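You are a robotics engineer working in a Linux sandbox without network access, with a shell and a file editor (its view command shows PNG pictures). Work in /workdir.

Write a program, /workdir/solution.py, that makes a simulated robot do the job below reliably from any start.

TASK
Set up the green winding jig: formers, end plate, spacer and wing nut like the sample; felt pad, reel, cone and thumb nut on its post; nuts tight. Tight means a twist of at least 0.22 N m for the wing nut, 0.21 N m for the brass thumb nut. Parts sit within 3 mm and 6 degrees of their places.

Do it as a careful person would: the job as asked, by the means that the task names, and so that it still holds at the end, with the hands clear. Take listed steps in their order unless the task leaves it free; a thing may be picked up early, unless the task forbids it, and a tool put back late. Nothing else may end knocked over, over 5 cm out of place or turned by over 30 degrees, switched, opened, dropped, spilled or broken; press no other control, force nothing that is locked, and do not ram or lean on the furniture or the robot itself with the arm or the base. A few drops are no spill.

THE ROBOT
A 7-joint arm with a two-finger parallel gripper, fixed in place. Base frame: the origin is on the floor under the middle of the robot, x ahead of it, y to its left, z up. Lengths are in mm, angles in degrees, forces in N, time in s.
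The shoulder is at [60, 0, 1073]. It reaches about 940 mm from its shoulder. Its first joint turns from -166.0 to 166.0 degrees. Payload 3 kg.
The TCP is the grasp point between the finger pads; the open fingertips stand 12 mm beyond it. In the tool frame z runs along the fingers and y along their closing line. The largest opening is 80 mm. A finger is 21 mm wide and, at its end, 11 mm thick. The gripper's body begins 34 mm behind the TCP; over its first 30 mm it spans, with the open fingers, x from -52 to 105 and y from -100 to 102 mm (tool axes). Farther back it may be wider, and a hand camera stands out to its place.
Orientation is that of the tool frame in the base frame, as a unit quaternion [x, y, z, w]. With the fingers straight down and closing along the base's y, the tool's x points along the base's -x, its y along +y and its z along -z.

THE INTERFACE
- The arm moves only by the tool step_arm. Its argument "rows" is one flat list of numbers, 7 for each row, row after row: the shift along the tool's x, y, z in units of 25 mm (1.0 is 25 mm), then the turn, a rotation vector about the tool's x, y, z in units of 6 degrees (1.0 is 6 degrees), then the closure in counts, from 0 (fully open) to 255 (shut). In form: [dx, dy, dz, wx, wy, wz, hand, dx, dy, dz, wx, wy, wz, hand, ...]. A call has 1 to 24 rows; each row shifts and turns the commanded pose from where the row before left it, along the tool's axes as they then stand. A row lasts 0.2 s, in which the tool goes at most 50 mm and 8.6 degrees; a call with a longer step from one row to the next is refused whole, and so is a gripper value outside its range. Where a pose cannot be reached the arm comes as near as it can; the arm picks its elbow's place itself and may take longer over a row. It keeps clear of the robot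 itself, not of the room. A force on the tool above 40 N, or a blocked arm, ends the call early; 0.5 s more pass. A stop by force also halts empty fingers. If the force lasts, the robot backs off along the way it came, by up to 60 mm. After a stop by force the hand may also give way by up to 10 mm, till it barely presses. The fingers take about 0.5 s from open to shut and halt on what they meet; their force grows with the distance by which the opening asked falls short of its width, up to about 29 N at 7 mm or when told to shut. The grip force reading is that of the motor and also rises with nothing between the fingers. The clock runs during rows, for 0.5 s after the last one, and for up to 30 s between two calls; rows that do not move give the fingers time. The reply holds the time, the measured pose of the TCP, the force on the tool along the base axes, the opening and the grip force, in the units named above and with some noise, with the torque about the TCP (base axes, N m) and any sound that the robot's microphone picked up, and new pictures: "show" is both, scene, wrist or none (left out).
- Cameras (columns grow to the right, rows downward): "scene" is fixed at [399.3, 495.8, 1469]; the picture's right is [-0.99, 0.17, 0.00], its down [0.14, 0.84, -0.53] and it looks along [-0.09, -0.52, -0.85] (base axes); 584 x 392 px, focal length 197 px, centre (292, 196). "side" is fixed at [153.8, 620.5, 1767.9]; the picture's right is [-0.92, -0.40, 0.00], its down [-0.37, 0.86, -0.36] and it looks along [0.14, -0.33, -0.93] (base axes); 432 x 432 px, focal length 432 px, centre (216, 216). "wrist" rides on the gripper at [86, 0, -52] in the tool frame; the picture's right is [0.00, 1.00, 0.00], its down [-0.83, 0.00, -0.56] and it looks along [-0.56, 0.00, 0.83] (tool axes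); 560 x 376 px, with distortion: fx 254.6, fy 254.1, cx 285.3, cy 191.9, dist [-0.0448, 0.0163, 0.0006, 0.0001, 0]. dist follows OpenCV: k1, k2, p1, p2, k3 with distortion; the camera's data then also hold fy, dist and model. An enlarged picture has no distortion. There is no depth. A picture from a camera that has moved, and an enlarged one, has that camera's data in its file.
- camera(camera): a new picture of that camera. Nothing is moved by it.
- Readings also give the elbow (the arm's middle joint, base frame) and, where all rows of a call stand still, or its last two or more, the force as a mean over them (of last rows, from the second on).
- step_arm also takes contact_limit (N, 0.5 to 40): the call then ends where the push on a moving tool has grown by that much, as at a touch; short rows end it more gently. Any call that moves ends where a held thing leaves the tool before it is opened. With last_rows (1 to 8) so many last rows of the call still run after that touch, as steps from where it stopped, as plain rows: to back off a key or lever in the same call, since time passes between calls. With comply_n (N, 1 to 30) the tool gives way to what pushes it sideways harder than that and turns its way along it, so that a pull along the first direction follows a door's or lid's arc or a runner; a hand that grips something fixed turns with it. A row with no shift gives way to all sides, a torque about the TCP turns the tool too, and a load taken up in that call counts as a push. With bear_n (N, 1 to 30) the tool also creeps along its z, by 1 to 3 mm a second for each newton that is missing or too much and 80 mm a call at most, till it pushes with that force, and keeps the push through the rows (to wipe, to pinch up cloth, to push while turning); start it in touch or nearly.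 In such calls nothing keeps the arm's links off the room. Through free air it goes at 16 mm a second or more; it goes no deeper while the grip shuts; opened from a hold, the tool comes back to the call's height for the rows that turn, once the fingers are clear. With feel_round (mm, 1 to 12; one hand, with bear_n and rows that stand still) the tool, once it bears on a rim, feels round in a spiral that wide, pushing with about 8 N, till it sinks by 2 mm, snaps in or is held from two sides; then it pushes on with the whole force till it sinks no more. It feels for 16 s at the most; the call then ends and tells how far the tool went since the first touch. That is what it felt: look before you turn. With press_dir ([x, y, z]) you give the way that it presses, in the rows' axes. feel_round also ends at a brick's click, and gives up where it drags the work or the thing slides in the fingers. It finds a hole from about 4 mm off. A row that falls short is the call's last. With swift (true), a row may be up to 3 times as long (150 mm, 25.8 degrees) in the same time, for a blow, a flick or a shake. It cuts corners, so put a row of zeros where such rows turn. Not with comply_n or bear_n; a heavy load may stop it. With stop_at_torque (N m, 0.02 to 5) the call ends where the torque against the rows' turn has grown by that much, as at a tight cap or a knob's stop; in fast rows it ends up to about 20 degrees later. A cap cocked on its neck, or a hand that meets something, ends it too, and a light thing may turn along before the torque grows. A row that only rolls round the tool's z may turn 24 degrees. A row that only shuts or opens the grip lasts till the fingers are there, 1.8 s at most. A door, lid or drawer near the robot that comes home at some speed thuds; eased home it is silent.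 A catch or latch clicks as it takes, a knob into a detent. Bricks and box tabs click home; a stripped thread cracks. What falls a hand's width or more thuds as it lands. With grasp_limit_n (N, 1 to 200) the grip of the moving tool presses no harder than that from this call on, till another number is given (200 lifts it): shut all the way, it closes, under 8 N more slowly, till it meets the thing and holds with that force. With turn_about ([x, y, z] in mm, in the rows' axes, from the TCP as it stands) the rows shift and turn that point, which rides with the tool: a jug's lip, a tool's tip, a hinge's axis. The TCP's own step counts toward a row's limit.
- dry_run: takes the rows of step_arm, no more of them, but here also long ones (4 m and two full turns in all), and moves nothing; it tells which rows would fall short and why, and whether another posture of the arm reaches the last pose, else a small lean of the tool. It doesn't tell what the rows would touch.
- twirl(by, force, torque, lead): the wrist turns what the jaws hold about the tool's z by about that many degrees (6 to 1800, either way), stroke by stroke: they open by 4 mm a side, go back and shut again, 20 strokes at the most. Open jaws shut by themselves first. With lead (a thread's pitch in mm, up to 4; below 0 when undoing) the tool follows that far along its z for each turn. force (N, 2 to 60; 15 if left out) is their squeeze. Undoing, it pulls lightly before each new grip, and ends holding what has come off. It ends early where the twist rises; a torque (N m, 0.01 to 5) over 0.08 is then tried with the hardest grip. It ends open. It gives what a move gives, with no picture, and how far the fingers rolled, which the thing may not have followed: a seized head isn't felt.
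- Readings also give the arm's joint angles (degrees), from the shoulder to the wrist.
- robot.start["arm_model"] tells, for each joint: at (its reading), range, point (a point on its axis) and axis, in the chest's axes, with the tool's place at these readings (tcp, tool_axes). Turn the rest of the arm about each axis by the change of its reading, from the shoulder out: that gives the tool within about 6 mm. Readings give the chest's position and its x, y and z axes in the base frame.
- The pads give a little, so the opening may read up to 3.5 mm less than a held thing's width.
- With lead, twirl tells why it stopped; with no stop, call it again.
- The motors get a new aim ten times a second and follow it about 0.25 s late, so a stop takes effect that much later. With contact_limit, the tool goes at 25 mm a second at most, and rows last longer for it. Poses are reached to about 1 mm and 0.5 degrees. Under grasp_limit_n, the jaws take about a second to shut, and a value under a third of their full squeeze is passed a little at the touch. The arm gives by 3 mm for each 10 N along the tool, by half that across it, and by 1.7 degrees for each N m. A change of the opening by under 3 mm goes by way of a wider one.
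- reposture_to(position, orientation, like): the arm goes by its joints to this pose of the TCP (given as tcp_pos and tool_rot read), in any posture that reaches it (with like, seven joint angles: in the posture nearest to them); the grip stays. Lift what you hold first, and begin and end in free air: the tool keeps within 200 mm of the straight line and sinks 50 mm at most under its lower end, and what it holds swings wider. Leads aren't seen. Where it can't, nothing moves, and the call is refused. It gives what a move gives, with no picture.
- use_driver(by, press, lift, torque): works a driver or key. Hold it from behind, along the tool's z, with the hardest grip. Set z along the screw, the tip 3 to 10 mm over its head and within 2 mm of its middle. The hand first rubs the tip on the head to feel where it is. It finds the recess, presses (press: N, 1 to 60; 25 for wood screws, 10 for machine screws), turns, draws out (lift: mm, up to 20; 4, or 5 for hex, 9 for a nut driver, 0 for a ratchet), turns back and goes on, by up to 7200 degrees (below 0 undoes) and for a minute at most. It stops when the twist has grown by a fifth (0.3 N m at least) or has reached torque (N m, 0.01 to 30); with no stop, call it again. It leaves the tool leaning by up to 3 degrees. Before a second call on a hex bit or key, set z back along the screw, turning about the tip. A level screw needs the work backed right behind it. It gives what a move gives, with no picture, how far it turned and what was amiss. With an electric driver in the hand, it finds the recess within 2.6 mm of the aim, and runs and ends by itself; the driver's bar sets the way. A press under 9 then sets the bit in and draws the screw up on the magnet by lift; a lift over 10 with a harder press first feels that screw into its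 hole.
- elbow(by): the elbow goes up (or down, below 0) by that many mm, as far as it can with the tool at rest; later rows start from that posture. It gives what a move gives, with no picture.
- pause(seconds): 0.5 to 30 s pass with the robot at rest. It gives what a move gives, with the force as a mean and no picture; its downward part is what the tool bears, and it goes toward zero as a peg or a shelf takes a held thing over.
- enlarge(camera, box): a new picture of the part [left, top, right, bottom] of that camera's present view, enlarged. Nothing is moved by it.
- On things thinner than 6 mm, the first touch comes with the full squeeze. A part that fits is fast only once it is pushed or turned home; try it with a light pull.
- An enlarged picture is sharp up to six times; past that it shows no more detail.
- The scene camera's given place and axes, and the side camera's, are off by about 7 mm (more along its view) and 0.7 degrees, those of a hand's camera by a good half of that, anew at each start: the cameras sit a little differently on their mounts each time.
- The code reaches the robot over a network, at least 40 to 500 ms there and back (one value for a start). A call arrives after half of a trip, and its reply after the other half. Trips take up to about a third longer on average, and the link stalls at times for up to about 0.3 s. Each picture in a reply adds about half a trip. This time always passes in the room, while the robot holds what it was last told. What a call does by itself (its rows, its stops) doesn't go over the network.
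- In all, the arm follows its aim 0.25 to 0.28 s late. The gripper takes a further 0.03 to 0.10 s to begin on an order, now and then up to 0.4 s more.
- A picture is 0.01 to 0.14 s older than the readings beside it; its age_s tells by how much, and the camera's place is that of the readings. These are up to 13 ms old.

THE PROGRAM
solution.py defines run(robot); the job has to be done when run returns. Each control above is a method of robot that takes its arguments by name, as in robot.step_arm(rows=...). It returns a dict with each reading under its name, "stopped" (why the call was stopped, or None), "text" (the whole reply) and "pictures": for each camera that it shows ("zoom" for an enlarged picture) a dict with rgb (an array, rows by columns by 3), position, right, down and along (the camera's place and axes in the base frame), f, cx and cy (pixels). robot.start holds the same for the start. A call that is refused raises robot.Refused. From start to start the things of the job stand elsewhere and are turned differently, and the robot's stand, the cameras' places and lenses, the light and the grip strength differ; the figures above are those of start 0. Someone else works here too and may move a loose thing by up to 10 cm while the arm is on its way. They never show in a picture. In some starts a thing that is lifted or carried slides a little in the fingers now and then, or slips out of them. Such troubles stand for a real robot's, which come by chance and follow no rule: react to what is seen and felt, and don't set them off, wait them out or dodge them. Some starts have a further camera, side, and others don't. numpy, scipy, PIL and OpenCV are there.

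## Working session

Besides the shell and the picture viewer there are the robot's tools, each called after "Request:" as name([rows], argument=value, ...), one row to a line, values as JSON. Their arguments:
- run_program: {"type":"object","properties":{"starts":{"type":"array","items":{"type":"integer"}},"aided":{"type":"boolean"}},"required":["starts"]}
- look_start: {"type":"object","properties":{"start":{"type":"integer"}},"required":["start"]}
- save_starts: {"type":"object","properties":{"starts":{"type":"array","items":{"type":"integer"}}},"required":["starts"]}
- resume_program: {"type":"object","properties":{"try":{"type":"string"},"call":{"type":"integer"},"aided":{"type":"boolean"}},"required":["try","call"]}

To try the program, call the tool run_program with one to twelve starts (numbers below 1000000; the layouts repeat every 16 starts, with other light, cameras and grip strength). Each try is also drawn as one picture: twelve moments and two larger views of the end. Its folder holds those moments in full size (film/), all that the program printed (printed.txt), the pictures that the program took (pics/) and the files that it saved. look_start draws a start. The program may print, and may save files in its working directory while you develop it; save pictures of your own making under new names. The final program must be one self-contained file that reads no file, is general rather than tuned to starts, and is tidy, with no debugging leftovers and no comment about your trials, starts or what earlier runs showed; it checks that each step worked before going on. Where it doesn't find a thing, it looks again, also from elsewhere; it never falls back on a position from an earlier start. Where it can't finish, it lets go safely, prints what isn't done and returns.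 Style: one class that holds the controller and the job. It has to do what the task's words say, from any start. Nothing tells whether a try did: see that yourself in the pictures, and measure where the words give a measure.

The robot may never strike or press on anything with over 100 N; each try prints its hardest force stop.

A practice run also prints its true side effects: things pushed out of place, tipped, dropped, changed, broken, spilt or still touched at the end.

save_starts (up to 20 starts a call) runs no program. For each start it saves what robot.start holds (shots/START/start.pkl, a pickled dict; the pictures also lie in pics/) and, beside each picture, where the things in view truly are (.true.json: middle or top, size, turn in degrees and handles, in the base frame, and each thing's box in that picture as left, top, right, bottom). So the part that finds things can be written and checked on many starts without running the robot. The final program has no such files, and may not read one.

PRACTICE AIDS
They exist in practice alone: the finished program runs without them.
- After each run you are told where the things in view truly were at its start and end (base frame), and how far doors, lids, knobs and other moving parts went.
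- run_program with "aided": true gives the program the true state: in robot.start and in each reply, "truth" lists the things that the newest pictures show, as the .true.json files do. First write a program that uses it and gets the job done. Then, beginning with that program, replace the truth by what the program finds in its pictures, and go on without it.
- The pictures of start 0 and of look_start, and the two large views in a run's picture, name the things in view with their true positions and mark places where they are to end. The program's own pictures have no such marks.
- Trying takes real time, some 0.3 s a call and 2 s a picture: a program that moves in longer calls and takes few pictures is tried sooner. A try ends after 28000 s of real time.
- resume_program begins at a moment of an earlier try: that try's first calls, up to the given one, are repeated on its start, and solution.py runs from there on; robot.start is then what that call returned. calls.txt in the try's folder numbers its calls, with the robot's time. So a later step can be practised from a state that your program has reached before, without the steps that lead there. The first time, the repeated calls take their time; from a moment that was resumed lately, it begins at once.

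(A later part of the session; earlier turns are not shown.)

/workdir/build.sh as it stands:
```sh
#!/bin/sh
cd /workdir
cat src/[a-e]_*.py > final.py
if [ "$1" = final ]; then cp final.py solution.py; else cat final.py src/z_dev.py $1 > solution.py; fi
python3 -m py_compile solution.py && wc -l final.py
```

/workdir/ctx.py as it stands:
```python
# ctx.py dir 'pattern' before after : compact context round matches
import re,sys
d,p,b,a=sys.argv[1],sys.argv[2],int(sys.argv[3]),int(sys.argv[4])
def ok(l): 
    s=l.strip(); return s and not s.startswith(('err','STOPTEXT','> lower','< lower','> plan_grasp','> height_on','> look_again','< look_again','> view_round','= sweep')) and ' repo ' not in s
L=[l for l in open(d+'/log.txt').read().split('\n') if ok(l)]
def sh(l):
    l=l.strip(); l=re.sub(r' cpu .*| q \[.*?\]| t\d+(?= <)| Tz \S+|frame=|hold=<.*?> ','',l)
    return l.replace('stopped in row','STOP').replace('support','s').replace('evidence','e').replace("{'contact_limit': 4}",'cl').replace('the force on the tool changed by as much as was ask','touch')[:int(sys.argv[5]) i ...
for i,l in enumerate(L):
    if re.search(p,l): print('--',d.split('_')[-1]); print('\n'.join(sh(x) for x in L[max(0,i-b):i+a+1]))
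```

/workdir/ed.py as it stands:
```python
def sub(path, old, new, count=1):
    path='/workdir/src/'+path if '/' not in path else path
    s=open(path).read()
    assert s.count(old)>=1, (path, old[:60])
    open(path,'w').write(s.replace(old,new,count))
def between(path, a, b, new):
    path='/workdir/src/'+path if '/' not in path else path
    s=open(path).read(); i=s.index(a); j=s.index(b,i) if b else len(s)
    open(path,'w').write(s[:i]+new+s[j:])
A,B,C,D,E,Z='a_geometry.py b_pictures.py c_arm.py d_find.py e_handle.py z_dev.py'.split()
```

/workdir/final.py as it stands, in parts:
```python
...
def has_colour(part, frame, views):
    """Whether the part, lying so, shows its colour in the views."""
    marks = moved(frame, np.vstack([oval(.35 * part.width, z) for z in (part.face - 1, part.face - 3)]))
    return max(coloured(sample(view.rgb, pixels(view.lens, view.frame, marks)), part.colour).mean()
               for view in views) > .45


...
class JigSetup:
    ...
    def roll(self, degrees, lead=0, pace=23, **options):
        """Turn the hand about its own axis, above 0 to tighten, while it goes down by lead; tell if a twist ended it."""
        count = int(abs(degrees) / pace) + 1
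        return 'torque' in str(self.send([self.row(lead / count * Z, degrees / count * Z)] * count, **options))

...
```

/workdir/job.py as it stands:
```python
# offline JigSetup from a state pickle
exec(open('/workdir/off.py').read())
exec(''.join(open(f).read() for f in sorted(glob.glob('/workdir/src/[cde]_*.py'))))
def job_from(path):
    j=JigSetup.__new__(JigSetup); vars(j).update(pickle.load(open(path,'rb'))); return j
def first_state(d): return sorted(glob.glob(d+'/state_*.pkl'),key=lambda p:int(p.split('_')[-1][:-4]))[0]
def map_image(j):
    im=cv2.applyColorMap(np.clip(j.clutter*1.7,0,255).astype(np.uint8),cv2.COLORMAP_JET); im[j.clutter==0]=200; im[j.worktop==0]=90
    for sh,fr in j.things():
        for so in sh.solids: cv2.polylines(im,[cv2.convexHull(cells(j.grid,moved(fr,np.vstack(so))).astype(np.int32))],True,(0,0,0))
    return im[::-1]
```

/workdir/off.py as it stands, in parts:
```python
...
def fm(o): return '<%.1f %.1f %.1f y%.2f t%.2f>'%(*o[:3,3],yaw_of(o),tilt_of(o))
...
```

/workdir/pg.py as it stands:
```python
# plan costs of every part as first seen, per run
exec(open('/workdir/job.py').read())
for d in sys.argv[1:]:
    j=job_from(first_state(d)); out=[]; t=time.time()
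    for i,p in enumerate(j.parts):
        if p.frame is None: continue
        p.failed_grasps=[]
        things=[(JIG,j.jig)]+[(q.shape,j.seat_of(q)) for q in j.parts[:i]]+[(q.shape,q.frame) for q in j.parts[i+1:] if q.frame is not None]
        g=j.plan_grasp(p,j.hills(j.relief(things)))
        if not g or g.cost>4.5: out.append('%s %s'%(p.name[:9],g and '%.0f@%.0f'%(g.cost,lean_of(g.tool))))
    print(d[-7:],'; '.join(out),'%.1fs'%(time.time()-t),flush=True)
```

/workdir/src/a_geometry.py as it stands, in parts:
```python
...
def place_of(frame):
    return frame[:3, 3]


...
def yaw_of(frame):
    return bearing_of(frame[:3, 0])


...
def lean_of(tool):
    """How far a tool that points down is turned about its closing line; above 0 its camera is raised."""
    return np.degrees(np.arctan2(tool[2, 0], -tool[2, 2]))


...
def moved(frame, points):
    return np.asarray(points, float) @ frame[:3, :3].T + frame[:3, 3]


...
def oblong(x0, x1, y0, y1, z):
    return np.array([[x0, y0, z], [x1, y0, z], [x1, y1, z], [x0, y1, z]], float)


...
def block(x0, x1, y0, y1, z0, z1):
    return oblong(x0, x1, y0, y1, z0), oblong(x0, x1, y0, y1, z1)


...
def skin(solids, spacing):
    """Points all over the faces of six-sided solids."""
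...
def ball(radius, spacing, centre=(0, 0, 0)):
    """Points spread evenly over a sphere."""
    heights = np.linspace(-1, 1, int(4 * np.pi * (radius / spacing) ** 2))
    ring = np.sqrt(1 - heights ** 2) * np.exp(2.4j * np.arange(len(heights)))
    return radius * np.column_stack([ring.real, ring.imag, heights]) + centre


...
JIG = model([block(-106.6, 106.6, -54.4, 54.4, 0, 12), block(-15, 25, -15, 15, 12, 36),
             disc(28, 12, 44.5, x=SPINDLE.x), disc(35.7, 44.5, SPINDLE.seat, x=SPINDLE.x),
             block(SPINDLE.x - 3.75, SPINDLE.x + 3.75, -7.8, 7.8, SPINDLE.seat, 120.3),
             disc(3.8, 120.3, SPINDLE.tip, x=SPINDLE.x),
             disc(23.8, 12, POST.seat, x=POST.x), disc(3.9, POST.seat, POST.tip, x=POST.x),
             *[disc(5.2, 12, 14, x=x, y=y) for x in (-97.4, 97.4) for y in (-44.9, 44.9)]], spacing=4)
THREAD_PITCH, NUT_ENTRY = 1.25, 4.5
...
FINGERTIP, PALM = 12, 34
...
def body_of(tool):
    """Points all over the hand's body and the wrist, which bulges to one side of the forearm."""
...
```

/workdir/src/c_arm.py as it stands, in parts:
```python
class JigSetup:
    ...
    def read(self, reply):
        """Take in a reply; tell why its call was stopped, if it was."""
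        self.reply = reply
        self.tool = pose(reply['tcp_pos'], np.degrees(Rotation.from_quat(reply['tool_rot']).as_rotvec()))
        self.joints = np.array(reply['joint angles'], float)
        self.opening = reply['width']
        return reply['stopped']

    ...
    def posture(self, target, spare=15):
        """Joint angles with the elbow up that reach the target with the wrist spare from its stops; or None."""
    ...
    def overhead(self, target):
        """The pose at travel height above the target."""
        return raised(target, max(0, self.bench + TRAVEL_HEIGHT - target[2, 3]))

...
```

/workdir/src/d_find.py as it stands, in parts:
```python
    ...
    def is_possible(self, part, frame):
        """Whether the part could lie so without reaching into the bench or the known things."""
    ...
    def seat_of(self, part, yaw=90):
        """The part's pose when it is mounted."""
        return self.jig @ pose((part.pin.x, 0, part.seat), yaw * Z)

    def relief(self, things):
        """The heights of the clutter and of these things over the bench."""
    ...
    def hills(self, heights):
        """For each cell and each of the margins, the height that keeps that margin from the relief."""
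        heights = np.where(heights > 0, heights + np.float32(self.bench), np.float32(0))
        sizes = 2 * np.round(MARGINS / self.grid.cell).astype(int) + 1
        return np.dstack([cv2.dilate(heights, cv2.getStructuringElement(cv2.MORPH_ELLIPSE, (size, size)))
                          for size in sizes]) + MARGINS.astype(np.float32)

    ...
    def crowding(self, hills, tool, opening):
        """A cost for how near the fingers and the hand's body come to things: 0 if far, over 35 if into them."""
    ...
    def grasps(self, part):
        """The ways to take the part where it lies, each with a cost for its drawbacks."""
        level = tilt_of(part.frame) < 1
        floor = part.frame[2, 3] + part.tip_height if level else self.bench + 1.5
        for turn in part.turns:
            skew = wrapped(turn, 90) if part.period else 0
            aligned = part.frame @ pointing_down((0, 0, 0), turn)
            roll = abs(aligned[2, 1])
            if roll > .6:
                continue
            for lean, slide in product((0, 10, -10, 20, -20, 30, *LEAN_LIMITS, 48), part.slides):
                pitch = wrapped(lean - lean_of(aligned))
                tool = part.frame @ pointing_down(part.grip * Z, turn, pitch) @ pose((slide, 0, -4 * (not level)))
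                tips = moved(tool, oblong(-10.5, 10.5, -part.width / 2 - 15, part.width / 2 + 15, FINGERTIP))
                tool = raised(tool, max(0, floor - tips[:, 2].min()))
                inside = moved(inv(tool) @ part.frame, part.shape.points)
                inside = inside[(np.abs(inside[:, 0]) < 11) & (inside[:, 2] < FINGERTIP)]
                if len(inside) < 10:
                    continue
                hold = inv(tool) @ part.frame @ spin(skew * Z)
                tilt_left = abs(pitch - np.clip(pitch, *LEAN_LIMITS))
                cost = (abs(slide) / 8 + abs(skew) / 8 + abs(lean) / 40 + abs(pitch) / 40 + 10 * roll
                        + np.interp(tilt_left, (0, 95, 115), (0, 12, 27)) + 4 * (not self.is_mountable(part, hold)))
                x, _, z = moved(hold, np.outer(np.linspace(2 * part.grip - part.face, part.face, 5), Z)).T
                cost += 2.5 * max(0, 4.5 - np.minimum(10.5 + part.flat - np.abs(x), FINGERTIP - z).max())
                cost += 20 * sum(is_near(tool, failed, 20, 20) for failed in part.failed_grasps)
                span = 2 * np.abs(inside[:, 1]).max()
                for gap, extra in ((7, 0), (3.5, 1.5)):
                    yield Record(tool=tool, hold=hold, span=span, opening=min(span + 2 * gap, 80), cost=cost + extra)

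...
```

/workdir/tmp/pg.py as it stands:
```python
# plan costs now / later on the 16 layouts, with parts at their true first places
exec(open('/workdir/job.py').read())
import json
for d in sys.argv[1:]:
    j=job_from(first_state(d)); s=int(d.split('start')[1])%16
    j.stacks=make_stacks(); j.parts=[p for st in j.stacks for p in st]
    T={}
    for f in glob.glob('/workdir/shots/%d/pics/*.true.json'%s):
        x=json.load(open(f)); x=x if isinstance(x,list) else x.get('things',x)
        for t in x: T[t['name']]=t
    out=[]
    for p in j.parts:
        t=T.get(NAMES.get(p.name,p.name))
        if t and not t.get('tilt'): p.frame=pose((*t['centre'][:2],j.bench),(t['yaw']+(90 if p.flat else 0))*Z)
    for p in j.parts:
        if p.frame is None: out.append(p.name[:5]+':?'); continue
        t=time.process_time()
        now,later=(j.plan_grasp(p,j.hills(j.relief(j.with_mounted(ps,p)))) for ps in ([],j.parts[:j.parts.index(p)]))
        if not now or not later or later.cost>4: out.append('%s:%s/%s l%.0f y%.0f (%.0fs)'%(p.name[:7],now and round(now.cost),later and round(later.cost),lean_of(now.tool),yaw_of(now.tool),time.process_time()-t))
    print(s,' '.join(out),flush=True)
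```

```bash
cd /workdir && cat > tmp/e4.py <<'EOF'
from ed import *
between(A,'BODY_SKIN = ','WRIST_SKIN','''BODY_SKIN = np.vstack([
    skin([(oblong(-31, 31, -101, 101, -75), oblong(-27, 27, -101, 101, -PALM)), block(-52, -30, -30, 30, -100, -44),
          block(30, 92, -18, 18, -100, -46), block(92, 106, -18, 18, -100, -54)], 6),
    skin([block(-52, 52, -52, 52, -250, -100)], 12), *[ball(54, 7, (0, y, -86)) for y in (-53, 0, 53)]])
''')
EOF
PYTHONPATH=. python3 tmp/e4.py; sed -i 's/p.failed_grasps=\[\]/p.failed_grasps=[]; p.flat=17*(i<5)/' pg.py; grep -A1 "plan_grasp felt" runs/034_start82/log.txt | grep "<" | cut -c1-150;  python3 pg.py runs/034_start82 runs/030_start*
```

```text
         < plan_grasp {tool=<770.2 -494.7 777.1 y3.4 t124.0> hold=<-12.1 0.0 12.2 y-90.0 t124.0> span=44.30 opening=58.30 cost=36.44} cpu 18.9 real 26
         < plan_grasp {tool=<770.2 -494.7 777.1 y3.4 t124.0> hold=<-12.1 0.0 12.2 y-90.0 t124.0> span=44.30 opening=58.30 cost=36.44} cpu 21.0 real 28
         < plan_grasp {tool=<770.2 -494.7 777.1 y3.4 t124.0> hold=<-12.1 0.0 12.2 y-90.0 t124.0> span=44.30 opening=58.30 cost=11.45} cpu 13.4 real 65
         < plan_grasp {tool=<662.5 -301.2 773.7 y74.9 t0.0> hold=<-0.0 0.0 13.5 y-165.0 t0.0> span=44.49 opening=58.49 cost=0.00} cpu 0.4 real 700
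start82 end plate 10@0; felt pad 17@-33; reel 5@-20 32.1s
start33 small for 5@-10; smallest  6@0; felt pad 7@40; cone 5@0 5.1s
start35 wing nut 6@20; reel 5@-20 7.2s
start37 small for 8@40 2.8s
start38 small for 5@20; reel 5@0 3.7s
start39 end plate 7@0; wing nut 5@0 2.5s
start40  3.0s
start43 wing nut 5@-10; thumb nut 6@0 2.7s
start44 largest f 6@20; small for 5@-10; smallest  5@-20; wing nut 65@48; reel 58@30 10.0s
```

```bash
cd /workdir && sed -i 's/\*LEAN_LIMITS, 48)/*LEAN_LIMITS, 46, 52)/' src/d_find.py && cat > tmp/p2.py <<'EOF'
exec(open('/workdir/job.py').read())
j=job_from(first_state('runs/034_start82')); p=j.parts[7]; i=7
things=[(JIG,j.jig)]+[(q.shape,j.seat_of(q)) for q in j.parts[:i]]+[(q.shape,q.frame) for q in j.parts[i+1:] if q.frame is not None]
H=j.hills(j.relief(things)); print(fm(p.frame)); R=[]
for g in j.grasps(p):
    if g.opening<55: continue
    if j.posture(g.tool) is None: continue
    R.append((g.cost+j.crowding(H,g.tool,g.opening),g.cost,lean_of(g.tool),yaw_of(g.tool),g.hold[0,3],g.tool[2,3]-j.bench,j.posture(j.overhead(g.tool)) is not None,j.posture(g.tool)[3],body_of(g.tool)[:,2].min()-j.bench))
for r in sorted(R)[:22]: print('%.1f own %.1f lean %.0f yaw %.0f x %.0f z %.1f overhead %s q4 %.0f low %.1f'%r)
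cv2.imwrite('tmp/m.png',map_image(j))
EOF
python3 tmp/p2.py
```

```text
<773.5 -494.5 760.2 y93.44 t0.00>
12.3 own 8.9 lean 46 yaw 3 x -13 z 17.4 overhead False q4 46 low 10.5
13.7 own 11.2 lean 52 yaw 3 x -14 z 17.2 overhead True q4 47 low 3.3
14.0 own 11.5 lean 52 yaw 3 x -11 z 17.2 overhead True q4 49 low 3.3
15.4 own 12.9 lean 46 yaw 3 x -10 z 17.4 overhead False q4 48 low 10.5
17.3 own 14.0 lean -33 yaw -177 x 5 z 17.3 overhead True q4 39 low 4.8
20.2 own 16.9 lean 46 yaw 3 x -15 z 17.4 overhead False q4 44 low 10.5
20.9 own 17.6 lean 52 yaw 3 x -16 z 17.2 overhead True q4 45 low 3.3
25.1 own 11.5 lean 52 yaw -12 x -11 z 17.2 overhead False q4 54 low 3.3
29.4 own 14.0 lean -33 yaw 168 x 5 z 17.3 overhead True q4 51 low 4.8
48.0 own 6.5 lean 30 yaw -57 x -9 z 17.1 overhead True q4 43 low 29.2
48.3 own 6.4 lean -33 yaw 123 x 9 z 17.3 overhead True q4 47 low 4.8
51.3 own 11.2 lean 52 yaw -12 x -14 z 17.2 overhead False q4 52 low 3.3
52.3 own 13.9 lean 30 yaw -57 x -13 z 17.1 overhead True q4 38 low 29.2
53.3 own 6.4 lean -33 yaw 168 x 9 z 17.3 overhead True q4 47 low 4.8
53.4 own 14.6 lean -33 yaw 123 x 14 z 17.3 overhead True q4 43 low 4.8
56.8 own 15.7 lean 40 yaw -57 x -15 z 17.4 overhead True q4 49 low 17.7
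60.7 own 16.9 lean 46 yaw -57 x -15 z 17.4 overhead True q4 52 low 10.5
64.0 own 6.4 lean -33 yaw 108 x 9 z 17.3 overhead True q4 36 low 4.8
65.7 own 17.6 lean 52 yaw -12 x -16 z 17.2 overhead False q4 51 low 3.3
65.9 own 6.2 lean 40 yaw -72 x -11 z 17.4 overhead True q4 44 low 17.7
71.5 own 8.9 lean 46 yaw -72 x -13 z 17.4 overhead True q4 47 low 10.5
72.7 own 13.8 lean 30 yaw -72 x -4 z 17.1 overhead True q4 36 low 29.2
```

View /workdir/tmp/m.png

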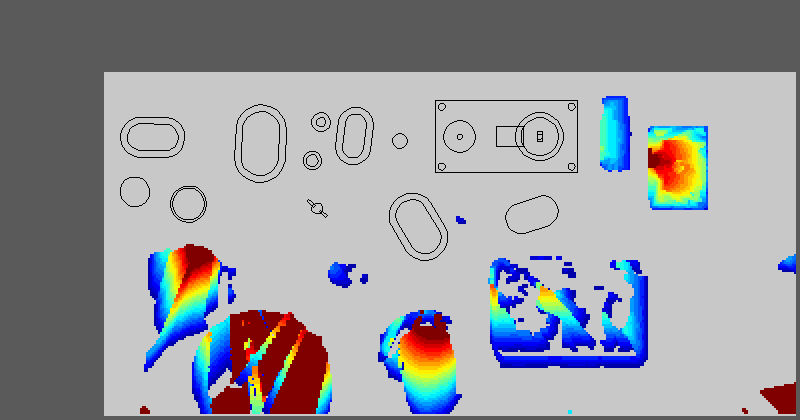

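```bash
cd /workdir && ./build.sh && awk 'length>120{print FILENAME": "FNR": "$0}' src/[a-e]*.py; python3 -m pyflakes final.py 2>&1 | head; python3 - <<'EOF'
import re,collections
s=open('/workdir/final.py').read()
for n in re.findall(r'def (\w+)',s)+re.findall(r'^([A-Z_]{2,})',s,re.M):
    if len(re.findall(r'\b'+n+r'\b',s))<2: print('unused',n)
EOF
```

```text
1418 final.py
src/b_pictures.py: 51:     shrink = grid.cell * view.lens[0, 0] / norm(place_of(view.frame) - moved(grid.matrix, (*np.divide(grid.size, 2), 0)))
src/d_find.py: 71:                 if found.support > .72 and self.is_possible(part, found.frame) and has_colour(part, found.frame, nearest):
src/e_handle.py: 201:         first, last = np.clip([middle - nut.stroke / 2, middle + nut.stroke / 2], *np.array([low - high, high - low]) / 2.25)
src/e_handle.py: 205:         """Turn the hand about its own axis, above 0 to tighten, while it goes down by lead; tell if a twist ended it."""
src/e_handle.py: 240:             if self.roll(degrees, np.clip(self.aim[2, 3] - lowest, 0, THREAD_PITCH * degrees / 360), stop_at_torque=.15):
python3.13: No module named pyflakes
unused __init__
```

```bash
cd /workdir && cat > tmp/e5.py <<'EOF'
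from ed import *
sub(B,'''    shrink = grid.cell * view.lens[0, 0] / norm(place_of(view.frame) - moved(grid.matrix, (*np.divide(grid.size, 2), 0)))
''','''    centre = moved(grid.matrix, (*np.divide(grid.size, 2), 0))
    shrink = grid.cell * view.lens[0, 0] / norm(place_of(view.frame) - centre)
''')
sub(D,'''                if found.support > .72 and self.is_possible(part, found.frame) and has_colour(part, found.frame, nearest):
''','''                if (found.support > .72 and self.is_possible(part, found.frame)
                        and has_colour(part, found.frame, nearest)):
''')
sub(E,'''        first, last = np.clip([middle - nut.stroke / 2, middle + nut.stroke / 2], *np.array([low - high, high - low]) / 2.25)
''','''        limit = (high - low) / 2.25
        first, last = np.clip([middle - nut.stroke / 2, middle + nut.stroke / 2], -limit, limit)
''')
sub(E,'"""Turn the hand about its own axis, above 0 to tighten, while it goes down by lead; tell if a twist ended it."""','"""Turn the hand about its axis, above 0 to tighten, as it goes down by lead; tell if a twist ended it."""')
sub(E,'''            if self.roll(degrees, np.clip(self.aim[2, 3] - lowest, 0, THREAD_PITCH * degrees / 360), stop_at_torque=.15):
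''','''            lead = np.clip(self.aim[2, 3] - lowest, 0, THREAD_PITCH * degrees / 360)
            if self.roll(degrees, lead, stop_at_torque=.15):
''')
EOF
PYTHONPATH=. python3 tmp/e5.py; ./build.sh
```

```text
1422 final.py
```

Request:
run_program(starts=[96,98,100,101,103,104,105,111])

```text
start 96: the program ran to its end; ended at 1215 s after 662 calls; force stops 0; side effects: cw reel on the floor; picture: runs/038_start96/film.png
truly, at the start (base frame, mm): largest former middle [484.0, 265.0, 767.0], turned -32.0 degrees; large former middle [326.0, 416.0, 767.0], turned 106.0 degrees; small former middle [557.0, 146.0, 767.0], turned -103.0 degrees; smallest former middle [395.0, 324.0, 767.0], turned -39.0 degrees; end plate middle [372.0, 531.0, 765.0], turned -139.0 degrees; aluminium spacer middle [472.0, 511.0, 768.0], turned -56.0 degrees; red felt pad middle [550.0, 366.0, 764.0], turned -57.0 degrees; copper reel middle [602.0, 320.0, 782.0], turned -45.0 degrees; black cone middle [243.0, 615.0, 770.0], turned -157.0 degrees; wing nut middle [447.0, 445.0, 768.0], turned 58.0 degrees; brass thumb nut middle [230.0, 446.0, 773.0], turned 8.0 degrees; cone holder middle [85.0, 679.0, 768.0], turned 45.0 degrees
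truly, at the end (base frame, mm): largest former middle [161.0, 602.0, 819.0], turned -45.0 degrees; large former middle [161.0, 603.0, 834.0], turned 135.0 degrees; small former middle [161.0, 603.0, 849.0], turned -45.0 degrees; smallest former middle [161.0, 603.0, 864.0], turned -44.0 degrees; end plate middle [161.0, 602.0, 877.0], turned -45.0 degrees; aluminium spacer middle [161.0, 602.0, 889.0], turned -28.0 degrees; red felt pad middle [246.0, 518.0, 784.0], turned 86.0 degrees; copper reel middle [-3.0, -594.0, 27.0], turned -104.0 degrees; black cone middle [471.0, 386.0, 768.0], turned -174.0 degrees; wing nut middle [161.0, 602.0, 906.0], turned 132.0 degrees; brass thumb nut middle [516.0, 449.0, 767.0], turned -140.0 degrees; cone holder middle [85.0, 679.0, 768.0], turned 45.0 degrees; sample former set middle [53.0, 781.0, 823.0], turned -45.0 degrees; parts tray middle [318.0, 813.0, 772.0], turned 135.0 degrees; plastic tub middle [502.0, 700.0, 803.0], turned 135.0 degrees
Not done: mounting the reel; mounting the cone; mounting the thumb nut; tightening the thumb nut

start 98: the program ran to its end; ended at 950 s after 467 calls; force stops 0; side effects: none; picture: runs/038_start98/film.png
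truly, at the start (base frame, mm): largest former middle [701.0, -307.0, 767.0], turned -93.0 degrees; large former middle [825.0, -70.0, 767.0], turned -59.0 degrees; small former middle [692.0, -468.0, 767.0], turned 180.0 degrees; smallest former middle [689.0, -166.0, 767.0], turned 83.0 degrees; end plate middle [807.0, 101.0, 765.0], turned -162.0 degrees; aluminium spacer middle [697.0, -98.0, 768.0], turned 125.0 degrees; red felt pad middle [773.0, -495.0, 764.0], turned -141.0 degrees; copper reel middle [792.0, -415.0, 782.0], turned -82.0 degrees; black cone middle [844.0, 62.0, 773.0], turned 53.0 degrees; wing nut middle [799.0, -221.0, 768.0], turned 49.0 degrees; brass thumb nut middle [768.0, 186.0, 767.0], turned -114.0 degrees; cone holder middle [690.0, 220.0, 768.0], turned 0.0 degrees; sample former set middle [740.0, 315.0, 823.0], turned -90.0 degrees
truly, at the end (base frame, mm): largest former middle [690.0, 112.0, 819.0], turned -90.0 degrees; large former middle [690.0, 112.0, 834.0], turned -90.0 degrees; small former middle [690.0, 112.0, 849.0], turned -90.0 degrees; smallest former middle [690.0, 112.0, 864.0], turned 90.0 degrees; end plate middle [690.0, 112.0, 876.0], turned -88.0 degrees; aluminium spacer middle [689.0, 112.0, 889.0], turned 142.0 degrees; red felt pad middle [690.0, -7.0, 784.0], turned -10.0 degrees; copper reel middle [690.0, -8.0, 810.0], turned 59.0 degrees; black cone middle [690.0, -8.0, 834.0], turned 64.0 degrees; wing nut middle [690.0, 112.0, 906.0], turned 38.0 degrees; brass thumb nut middle [690.0, -8.0, 849.0], turned 63.0 degrees; cone holder middle [690.0, 220.0, 768.0], turned 0.0 degrees; plastic tub middle [1000.0, -60.0, 803.0], turned 90.0 degrees; parts tray middle [951.0, 150.0, 772.0],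 turned 90.0 degrees; sample former set middle [740.0, 315.0, 823.0], turned -90.0 degrees
The jig is set up and both nuts are tight.

start 100: the program ran to its end; ended at 810 s after 460 calls; force stops 0; side effects: none; picture: runs/038_start100/film.png
truly, at the start (base frame, mm): largest former middle [301.0, 535.0, 767.0], turned 57.0 degrees; large former middle [200.0, 454.0, 767.0], turned -116.0 degrees; small former middle [366.0, 240.0, 767.0], turned -55.0 degrees; smallest former middle [287.0, 330.0, 767.0], turned -54.0 degrees; end plate middle [394.0, 429.0, 765.0], turned -46.0 degrees; aluminium spacer middle [122.0, 390.0, 768.0], turned 160.0 degrees; red felt pad middle [486.0, 261.0, 764.0], turned 5.0 degrees; copper reel middle [455.0, 152.0, 782.0], turned 114.0 degrees; black cone middle [43.0, 686.0, 768.0], turned 64.0 degrees; wing nut middle [215.0, 609.0, 768.0], turned 125.0 degrees; brass thumb nut middle [149.0, 479.0, 775.0], turned -114.0 degrees; cone holder middle [-57.0, 679.0, 768.0], turned 45.0 degrees
truly, at the end (base frame, mm): largest former middle [20.0, 602.0, 819.0], turned 135.0 degrees; large former middle [20.0, 602.0, 834.0], turned -45.0 degrees; small former middle [20.0, 602.0, 849.0], turned -45.0 degrees; smallest former middle [20.0, 602.0, 864.0], turned -45.0 degrees; end plate middle [20.0, 602.0, 877.0], turned -45.0 degrees; aluminium spacer middle [20.0, 603.0, 890.0], turned 172.0 degrees; red felt pad middle [104.0, 517.0, 784.0], turned 56.0 degrees; copper reel middle [104.0, 518.0, 810.0], turned -178.0 degrees; black cone middle [105.0, 518.0, 834.0], turned -167.0 degrees; wing nut middle [20.0, 602.0, 906.0], turned 149.0 degrees; brass thumb nut middle [105.0,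 518.0, 849.0], turned 7.0 degrees; cone holder middle [-57.0, 679.0, 768.0], turned 45.0 degrees; plastic tub middle [361.0, 700.0, 803.0], turned 135.0 degrees; parts tray middle [177.0, 813.0, 772.0], turned 135.0 degrees; sample former set middle [-88.0, 781.0, 823.0], turned -45.0 degrees
The jig is set up and both nuts are tight.

start 101: the program ran to its end; ended at 780 s after 439 calls; force stops 0; side effects: none; picture: runs/038_start101/film.png
truly, at the start (base frame, mm): largest former middle [580.0, 119.0, 767.0], turned -44.0 degrees; large former middle [381.0, 220.0, 767.0], turned -84.0 degrees; small former middle [628.0, -7.0, 767.0], turned -16.0 degrees; smallest former middle [487.0, 154.0, 767.0], turned -51.0 degrees; end plate middle [548.0, 325.0, 765.0], turned 67.0 degrees; aluminium spacer middle [390.0, 440.0, 768.0], turned -66.0 degrees; red felt pad middle [745.0, 35.0, 764.0], turned -80.0 degrees; copper reel middle [620.0, 237.0, 782.0], turned -132.0 degrees; black cone middle [330.0, 491.0, 768.0], turned -37.0 degrees; wing nut middle [381.0, 528.0, 768.0], turned 49.0 degrees; brass thumb nut middle [460.0, 366.0, 767.0], turned 74.0 degrees; cone holder middle [191.0, 502.0, 768.0], turned 45.0 degrees; plastic tub middle [608.0, 523.0, 803.0], turned 135.0 degrees; parts tray middle [424.0, 636.0, 772.0], turned 135.0 degrees; sample former set middle [159.0, 605.0, 823.0], turned -45.0 degrees
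truly, at the end (base frame, mm): largest former middle [267.0, 426.0, 819.0], turned -46.0 degrees; large former middle [267.0, 426.0, 834.0], turned -45.0 degrees; small former middle [267.0, 426.0, 849.0], turned 135.0 degrees; smallest former middle [267.0, 426.0, 864.0], turned -45.0 degrees; end plate middle [267.0, 425.0, 877.0], turned 135.0 degrees; aluminium spacer middle [268.0, 426.0, 890.0], turned -55.0 degrees; red felt pad middle [352.0, 342.0, 784.0], turned 2.0 degrees; copper reel middle [352.0, 341.0, 810.0], turned 34.0 degrees; black cone middle [352.0, 341.0, 834.0], turned 146.0 degrees; wing nut middle [267.0, 426.0, 906.0], turned 121.0 degrees; brass thumb nut middle [352.0, 341.0, 849.0], turned 81.0 degrees; cone holder middle [191.0, 502.0, 768.0], turned 45.0 degrees; plastic tub middle [608.0, 523.0, 803.0], turned 135.0 degrees; parts tray middle [424.0, 636.0, 772.0], turned 135.0 degrees; sample former set middle [159.0, 605.0, 823.0], turned -45.0 degrees
The jig is set up and both nuts are tight.

start 103: the program ran to its end; ended at 722 s after 425 calls; force stops 0; side effects: none; picture: runs/038_start103/film.png
truly, at the start (base frame, mm): largest former middle [181.0, -638.0, 767.0], turned -128.0 degrees; large former middle [367.0, -425.0, 767.0], turned -96.0 degrees; small former middle [98.0, -708.0, 767.0], turned 70.0 degrees; smallest former middle [237.0, -538.0, 767.0], turned 132.0 degrees; end plate middle [553.0, -447.0, 765.0], turned 57.0 degrees; aluminium spacer middle [288.0, -613.0, 768.0], turned 13.0 degrees; red felt pad middle [392.0, -631.0, 764.0], turned -63.0 degrees; copper reel middle [202.0, -770.0, 782.0], turned -140.0 degrees; black cone middle [447.0, -526.0, 768.0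], turned 74.0 degrees; wing nut middle [337.0, -678.0, 768.0], turned -3.0 degrees; brass thumb nut middle [571.0, -363.0, 767.0], turned 144.0 degrees; cone holder middle [608.0, -226.0, 768.0], turned -45.0 degrees; sample former set middle [711.0, -194.0, 823.0], turned -135.0 degrees
truly, at the end (base frame, mm): largest former middle [532.0, -303.0, 819.0], turned -135.0 degrees; large former middle [532.0, -303.0, 834.0], turned -136.0 degrees; small former middle [532.0, -303.0, 849.0], turned 44.0 degrees; smallest former middle [532.0, -303.0, 864.0], turned -135.0 degrees; end plate middle [532.0, -303.0, 877.0], turned 45.0 degrees; aluminium spacer middle [531.0, -302.0, 889.0], turned 47.0 degrees; red felt pad middle [446.0, -387.0, 784.0], turned -13.0 degrees; copper reel middle [447.0, -387.0, 810.0], turned -90.0 degrees; black cone middle [447.0, -387.0, 834.0], turned 85.0 degrees; wing nut middle [532.0, -303.0, 906.0], turned -31.0 degrees; brass thumb nut middle [447.0, -387.0, 849.0], turned -67.0 degrees; cone holder middle [608.0, -226.0, 768.0], turned -45.0 degrees; plastic tub middle [629.0, -643.0, 803.0], turned 45.0 degrees; parts tray middle [742.0, -460.0, 772.0], turned 45.0 degrees; sample former set middle [711.0, -194.0, 823.0], turned -135.0 degrees
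The jig is set up and both nuts are tight.

start 104: the program ran to its end; ended at 689 s after 382 calls; force stops 0; side effects: none; picture: runs/038_start104/film.png
truly, at the start (base frame, mm): largest former middle [647.0, 184.0, 767.0], turned -48.0 degrees; large former middle [506.0, 325.0, 767.0], turned -58.0 degrees; small former middle [733.0, 39.0, 767.0], turned 46.0 degrees; smallest former middle [581.0, 256.0, 767.0], turned -45.0 degrees; end plate middle [631.0, 388.0, 765.0], turned 41.0 degrees; aluminium spacer middle [694.0, 118.0, 768.0], turned 163.0 degrees; red felt pad middle [690.0, 299.0, 764.0], turned -39.0 degrees; copper reel middle [784.0, 171.0, 782.0], turned 19.0 degrees; black cone middle [495.0, 532.0, 768.0], turned -54.0 degrees; wing nut middle [538.0, 189.0, 768.0], turned -79.0 degrees; brass thumb nut middle [540.0, 489.0, 767.0], turned 36.0 degrees
truly, at the end (base frame, mm): largest former middle [338.0, 496.0, 819.0], turned -45.0 degrees; large former middle [338.0, 497.0, 834.0], turned -44.0 degrees; small former middle [338.0, 496.0, 849.0], turned 135.0 degrees; smallest former middle [338.0, 496.0, 864.0], turned -45.0 degrees; end plate middle [338.0, 496.0, 876.0], turned 135.0 degrees; aluminium spacer middle [339.0, 497.0, 889.0], turned -152.0 degrees; red felt pad middle [422.0, 411.0, 784.0], turned 123.0 degrees; copper reel middle [422.0, 411.0, 810.0], turned 65.0 degrees; black cone middle [423.0, 411.0, 834.0], turned -2.0 degrees; wing nut middle [338.0, 496.0, 906.0], turned -94.0 degrees; brass thumb nut middle [423.0, 412.0, 849.0], turned 147.0 degrees; cone holder middle [262.0, 573.0, 768.0], turned 45.0 degrees; plastic tub middle [679.0, 594.0, 803.0], turned 135.0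 degrees; parts tray middle [495.0, 707.0, 772.0], turned 135.0 degrees; sample former set middle [230.0, 675.0, 823.0], turned -45.0 degrees
The jig is set up and both nuts are tight.

start 105: the program ran to its end; ended at 1011 s after 620 calls; force stops 0; side effects: none; picture: runs/038_start105/film.png
truly, at the start (base frame, mm): largest former middle [745.0, 142.0, 767.0], turned -45.0 degrees; large former middle [567.0, 245.0, 767.0], turned -123.0 degrees; small former middle [828.0, 40.0, 767.0], turned -5.0 degrees; smallest former middle [694.0, 289.0, 767.0], turned -59.0 degrees; end plate middle [587.0, 499.0, 765.0], turned -137.0 degrees; aluminium spacer middle [519.0, 541.0, 768.0], turned -152.0 degrees; red felt pad middle [837.0, 286.0, 764.0], turned 97.0 degrees; copper reel middle [629.0, 373.0, 782.0], turned 145.0 degrees; black cone middle [469.0, 594.0, 768.0], turned 177.0 degrees; wing nut middle [874.0, 145.0, 768.0], turned 172.0 degrees; brass thumb nut middle [415.0, 396.0, 770.0], turned -114.0 degrees; cone holder middle [368.0, 537.0, 768.0], turned 45.0 degrees
truly, at the end (base frame, mm): largest former middle [444.0, 461.0, 819.0], turned -45.0 degrees; large former middle [444.0, 461.0, 834.0], turned -45.0 degrees; small former middle [444.0, 461.0, 849.0], turned -45.0 degrees; smallest former middle [444.0, 461.0, 864.0], turned -45.0 degrees; end plate middle [444.0, 461.0, 876.0], turned 135.0 degrees; aluminium spacer middle [444.0, 461.0, 889.0], turned -151.0 degrees; red felt pad middle [529.0, 377.0, 784.0], turned -101.0 degrees; copper reel middle [529.0, 376.0, 810.0], turned 143.0 degrees; black cone middle [529.0, 376.0, 834.0], turned -79.0 degrees; wing nut middle [444.0, 461.0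, 906.0], turned -103.0 degrees; brass thumb nut middle [529.0, 376.0, 849.0], turned -168.0 degrees; cone holder middle [368.0, 537.0, 768.0], turned 45.0 degrees; plastic tub middle [785.0, 559.0, 803.0], turned 135.0 degrees; parts tray middle [601.0, 672.0, 772.0], turned 135.0 degrees; sample former set middle [336.0, 640.0, 823.0], turned -45.0 degrees
The jig is set up and both nuts are tight.

start 111: the program ran to its end; ended at 813 s after 481 calls; force stops 0; side effects: none; picture: runs/038_start111/film.png
truly, at the start (base frame, mm): largest former middle [620.0, -293.0, 767.0], turned -96.0 degrees; large former middle [569.0, -76.0, 767.0], turned -17.0 degrees; small former middle [782.0, -142.0, 767.0], turned -133.0 degrees; smallest former middle [632.0, -198.0, 767.0], turned -91.0 degrees; end plate middle [787.0, -25.0, 765.0], turned -61.0 degrees; aluminium spacer middle [726.0, 152.0, 768.0], turned 101.0 degrees; red felt pad middle [588.0, -430.0, 764.0], turned 3.0 degrees; copper reel middle [727.0, -360.0, 782.0], turned -91.0 degrees; black cone middle [588.0, 151.0, 780.0], turned 6.0 degrees; wing nut middle [725.0, -461.0, 768.0], turned -159.0 degrees; brass thumb nut middle [681.0, 230.0, 772.0], turned 126.0 degrees
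truly, at the end (base frame, mm): largest former middle [640.0, 162.0, 819.0], turned -90.0 degrees; large former middle [640.0, 162.0, 834.0], turned 90.0 degrees; small former middle [640.0, 162.0, 849.0], turned -90.0 degrees; smallest former middle [640.0, 162.0, 864.0], turned -90.0 degrees; end plate middle [640.0, 162.0, 877.0], turned -90.0 degrees; aluminium spacer middle [640.0, 162.0, 890.0], turned 114.0 degrees; red felt pad middle [640.0, 42.0, 784.0], turned 52.0 degrees; copper reel middle [640.0, 42.0, 810.0], turned -31.0 degrees; black cone middle [640.0, 42.0, 834.0], turned 109.0 degrees; wing nut middle [640.0, 162.0, 906.0], turned -75.0 degrees; brass thumb nut middle [640.0, 42.0, 849.0], turned 81.0 degrees; cone holder middle [640.0, 270.0, 768.0], turned 0.0 degrees; plastic tub middle [950.0, -10.0, 803.0], turned 90.0 degrees; sample former set middle [690.0, 365.0, 823.0], turned -90.0 degrees; parts tray middle [900.0, 200.0, 772.0], turned 90.0 degrees
The jig is set up and both nuts are tight.
```

```bash
cd /workdir && python3 sm.py runs/038_start* | sed 's/||T wingnut |wingnut |wingnut ||T thumbnut |thumbnut |thumbnut/T/; s/forme p/F/g'
```

```text
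start100 survey X x |clear p(thumbnut) x set_down p(cone) x set_down |largeF f |largeF |smallforme PICKFAIL find p |smallF |endplate p |space p |wingnut p run_down |feltpad p |reel p |cone p |thumbnut p f run_down T END real 1106 cpu 55
start101 survey |clear p(wingnut) x set_down p(cone) x set_down |largeF |largeF f |smallF f |smallF |endplate p |space p |wingnut p run_down |feltpad p DROP put_on_pin-FAIL find p |reel p |cone p f |thumbnut p run_down T END real 1024 cpu 46
start103 survey x |clear p(thumbnut) x set_down |largeF f |largeF |smallF |smallF |endplate p f f f |space p |wingnut p x set_down p run_down |feltpad p |reel p |cone p |thumbnut p run_down T END real 981 cpu 72
start104 survey |clear |largeF |largeF f |smallF |smallF |endplate p |space p |wingnut p run_down |feltpad p f |reel p |cone p |thumbnut p run_down T END real 944 cpu 38
start105 survey x x |clear p(thumbnut) x set_down p(cone) x set_down p(endplate) x set_down p(endplate) x set_down p(endplate) x set_down p(endplate) x set_down |largeF f |largeF f |smallF |smallF f |endplate p f |space p |wingnut p x set_down p run_down |feltpad p x set_down p f |reel p DROP put_on_pin-FAIL X X X find PICKFAIL find p |cone p DROP put_on_pin-FAIL find p |thumbnut p run_down T END real 1400 cpu 100
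start111 survey x x x |clear p(cone) x set_down p(thumbnut) x set_down p(space) x set_down |largeF |largeF f |smallF f |smallF |endplate p f |space p f |wingnut p x set_down p run_down |feltpad p |reel p |cone p |thumbnut p f run_down T END real 1105 cpu 82
start96 survey x x |clear p(thumbnut) x set_down p(cone) x set_down |largeF |largeF |smallF |smallforme PICKFAIL find p f |endplate p DROP put_on_pin-FAIL X X find p measure_hold-FAIL put_on_pin-FAIL x set_down p f |space p |wingnut p put_on_pin-FAIL x set_down p run_down |feltpad p |reel p DROP put_on_pin-FAIL X X X X X X X X X survey X X X X X X X X X X X survey X X X X X X X X X X X find-FAIL ||T wingnut |wingnut |wingnut END real 1604 cpu 186
start98 survey X x |clear p(cone) x set_down p(thumbnut) x set_down |largeF |largeF |smallF f |smallF |endplate p f f |space p |wingnut p f run_down |feltpad p x set_down p |reel p x set_down p |cone p f |thumbnut p run_down T END real 1330 cpu 143
```

```bash
cd /workdir && ls && python3 ctx.py runs/038_start96 'left the tool' 8 3 | cut -c1-220 | head -120
```

```text
__pycache__
arm.py
build.sh
ctx.py
cv.py
devlib.py
ed.py
ex_bench.py
ex_cases.py
fd.py
final.py
fitlib.py
fl.py
hb.py
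jigfit.py
jigfit2.py
job.py
lg.sh
mapv.py
mont.py
nf.py
off.py
partfit.py
pg.py
pics
runs
rv.py
sh.sh
shots
sm.py
solution.py
src
src_v1
src_v2
st.py
start0
tmp
tw.py
vv.py
xflip.py
xres.py
-- start96
#184 step 1  <372.1 530.4 773.6 y-48.4 t0.1> F [0.7, -0.3, 0.5] w 45.0 24.0
< pick_up True
> put_on_pin
> yaw_for_pin end plate
< yaw_for_pin 90
> carry <161.0 601.6 928.7 y45.0 t0.0> array
> route [371.7, 530.0, 773.7] [161.0, 601.6, 928.7] 40.37
< route array
#185 step 16  <227.8 594.2 948.4 y18.4 t0.3> F [-0.6, -0.2, 0.1] w 0.0 18.5 STOP 14: the held thing left the tool; the commanded pose i
#186 step 3  <228.8 593.4 1004.9 y18.3 t0.3> F [0.3, -0.8, -0.8] w 0.0 18.5
< carry False
< put_on_pin False
-- start96
#361 step 1  <596.9 315.6 801.7 y-150.1 t0.1> F [0.9, 0.7, 0.3] w 52.4 23.3
< pick_up True
> put_on_pin
> yaw_for_pin reel
< yaw_for_pin 80
> carry <247.9 511.2 901.7 y-70.0 t0.0> array
> route [597.0, 315.7, 802.2] [247.9, 511.2, 901.7] 34.93
< route array
#362 step 19  <261.5 500.1 921.9 y-73.4 t0.0> F [-0.8, 1.9, 0.0] w 0.0 6.6 STOP 19: the held thing left the tool; the commanded pose is
#363 step 3  <263.2 499.0 1005.0 y-73.5 t0.1> F [0.2, -0.4, 0.0] w 0.0 18.6
< carry False
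< put_on_pin False
```

```bash
cd /workdir && python3 sm.py runs/038_start96 runs/038_start105 | cut -c1-200 | head -150
```

```text
start96 survey x x |clear p(thumbnut) x set_down p(cone) x set_down |largeforme p |largeforme p |smallforme p |smallforme PICKFAIL find p f |endplate p DROP put_on_pin-FAIL X X find p measure_hold-FAI
start105 survey x x |clear p(thumbnut) x set_down p(cone) x set_down p(endplate) x set_down p(endplate) x set_down p(endplate) x set_down p(endplate) x set_down |largeforme p f |largeforme p f |smallf
```

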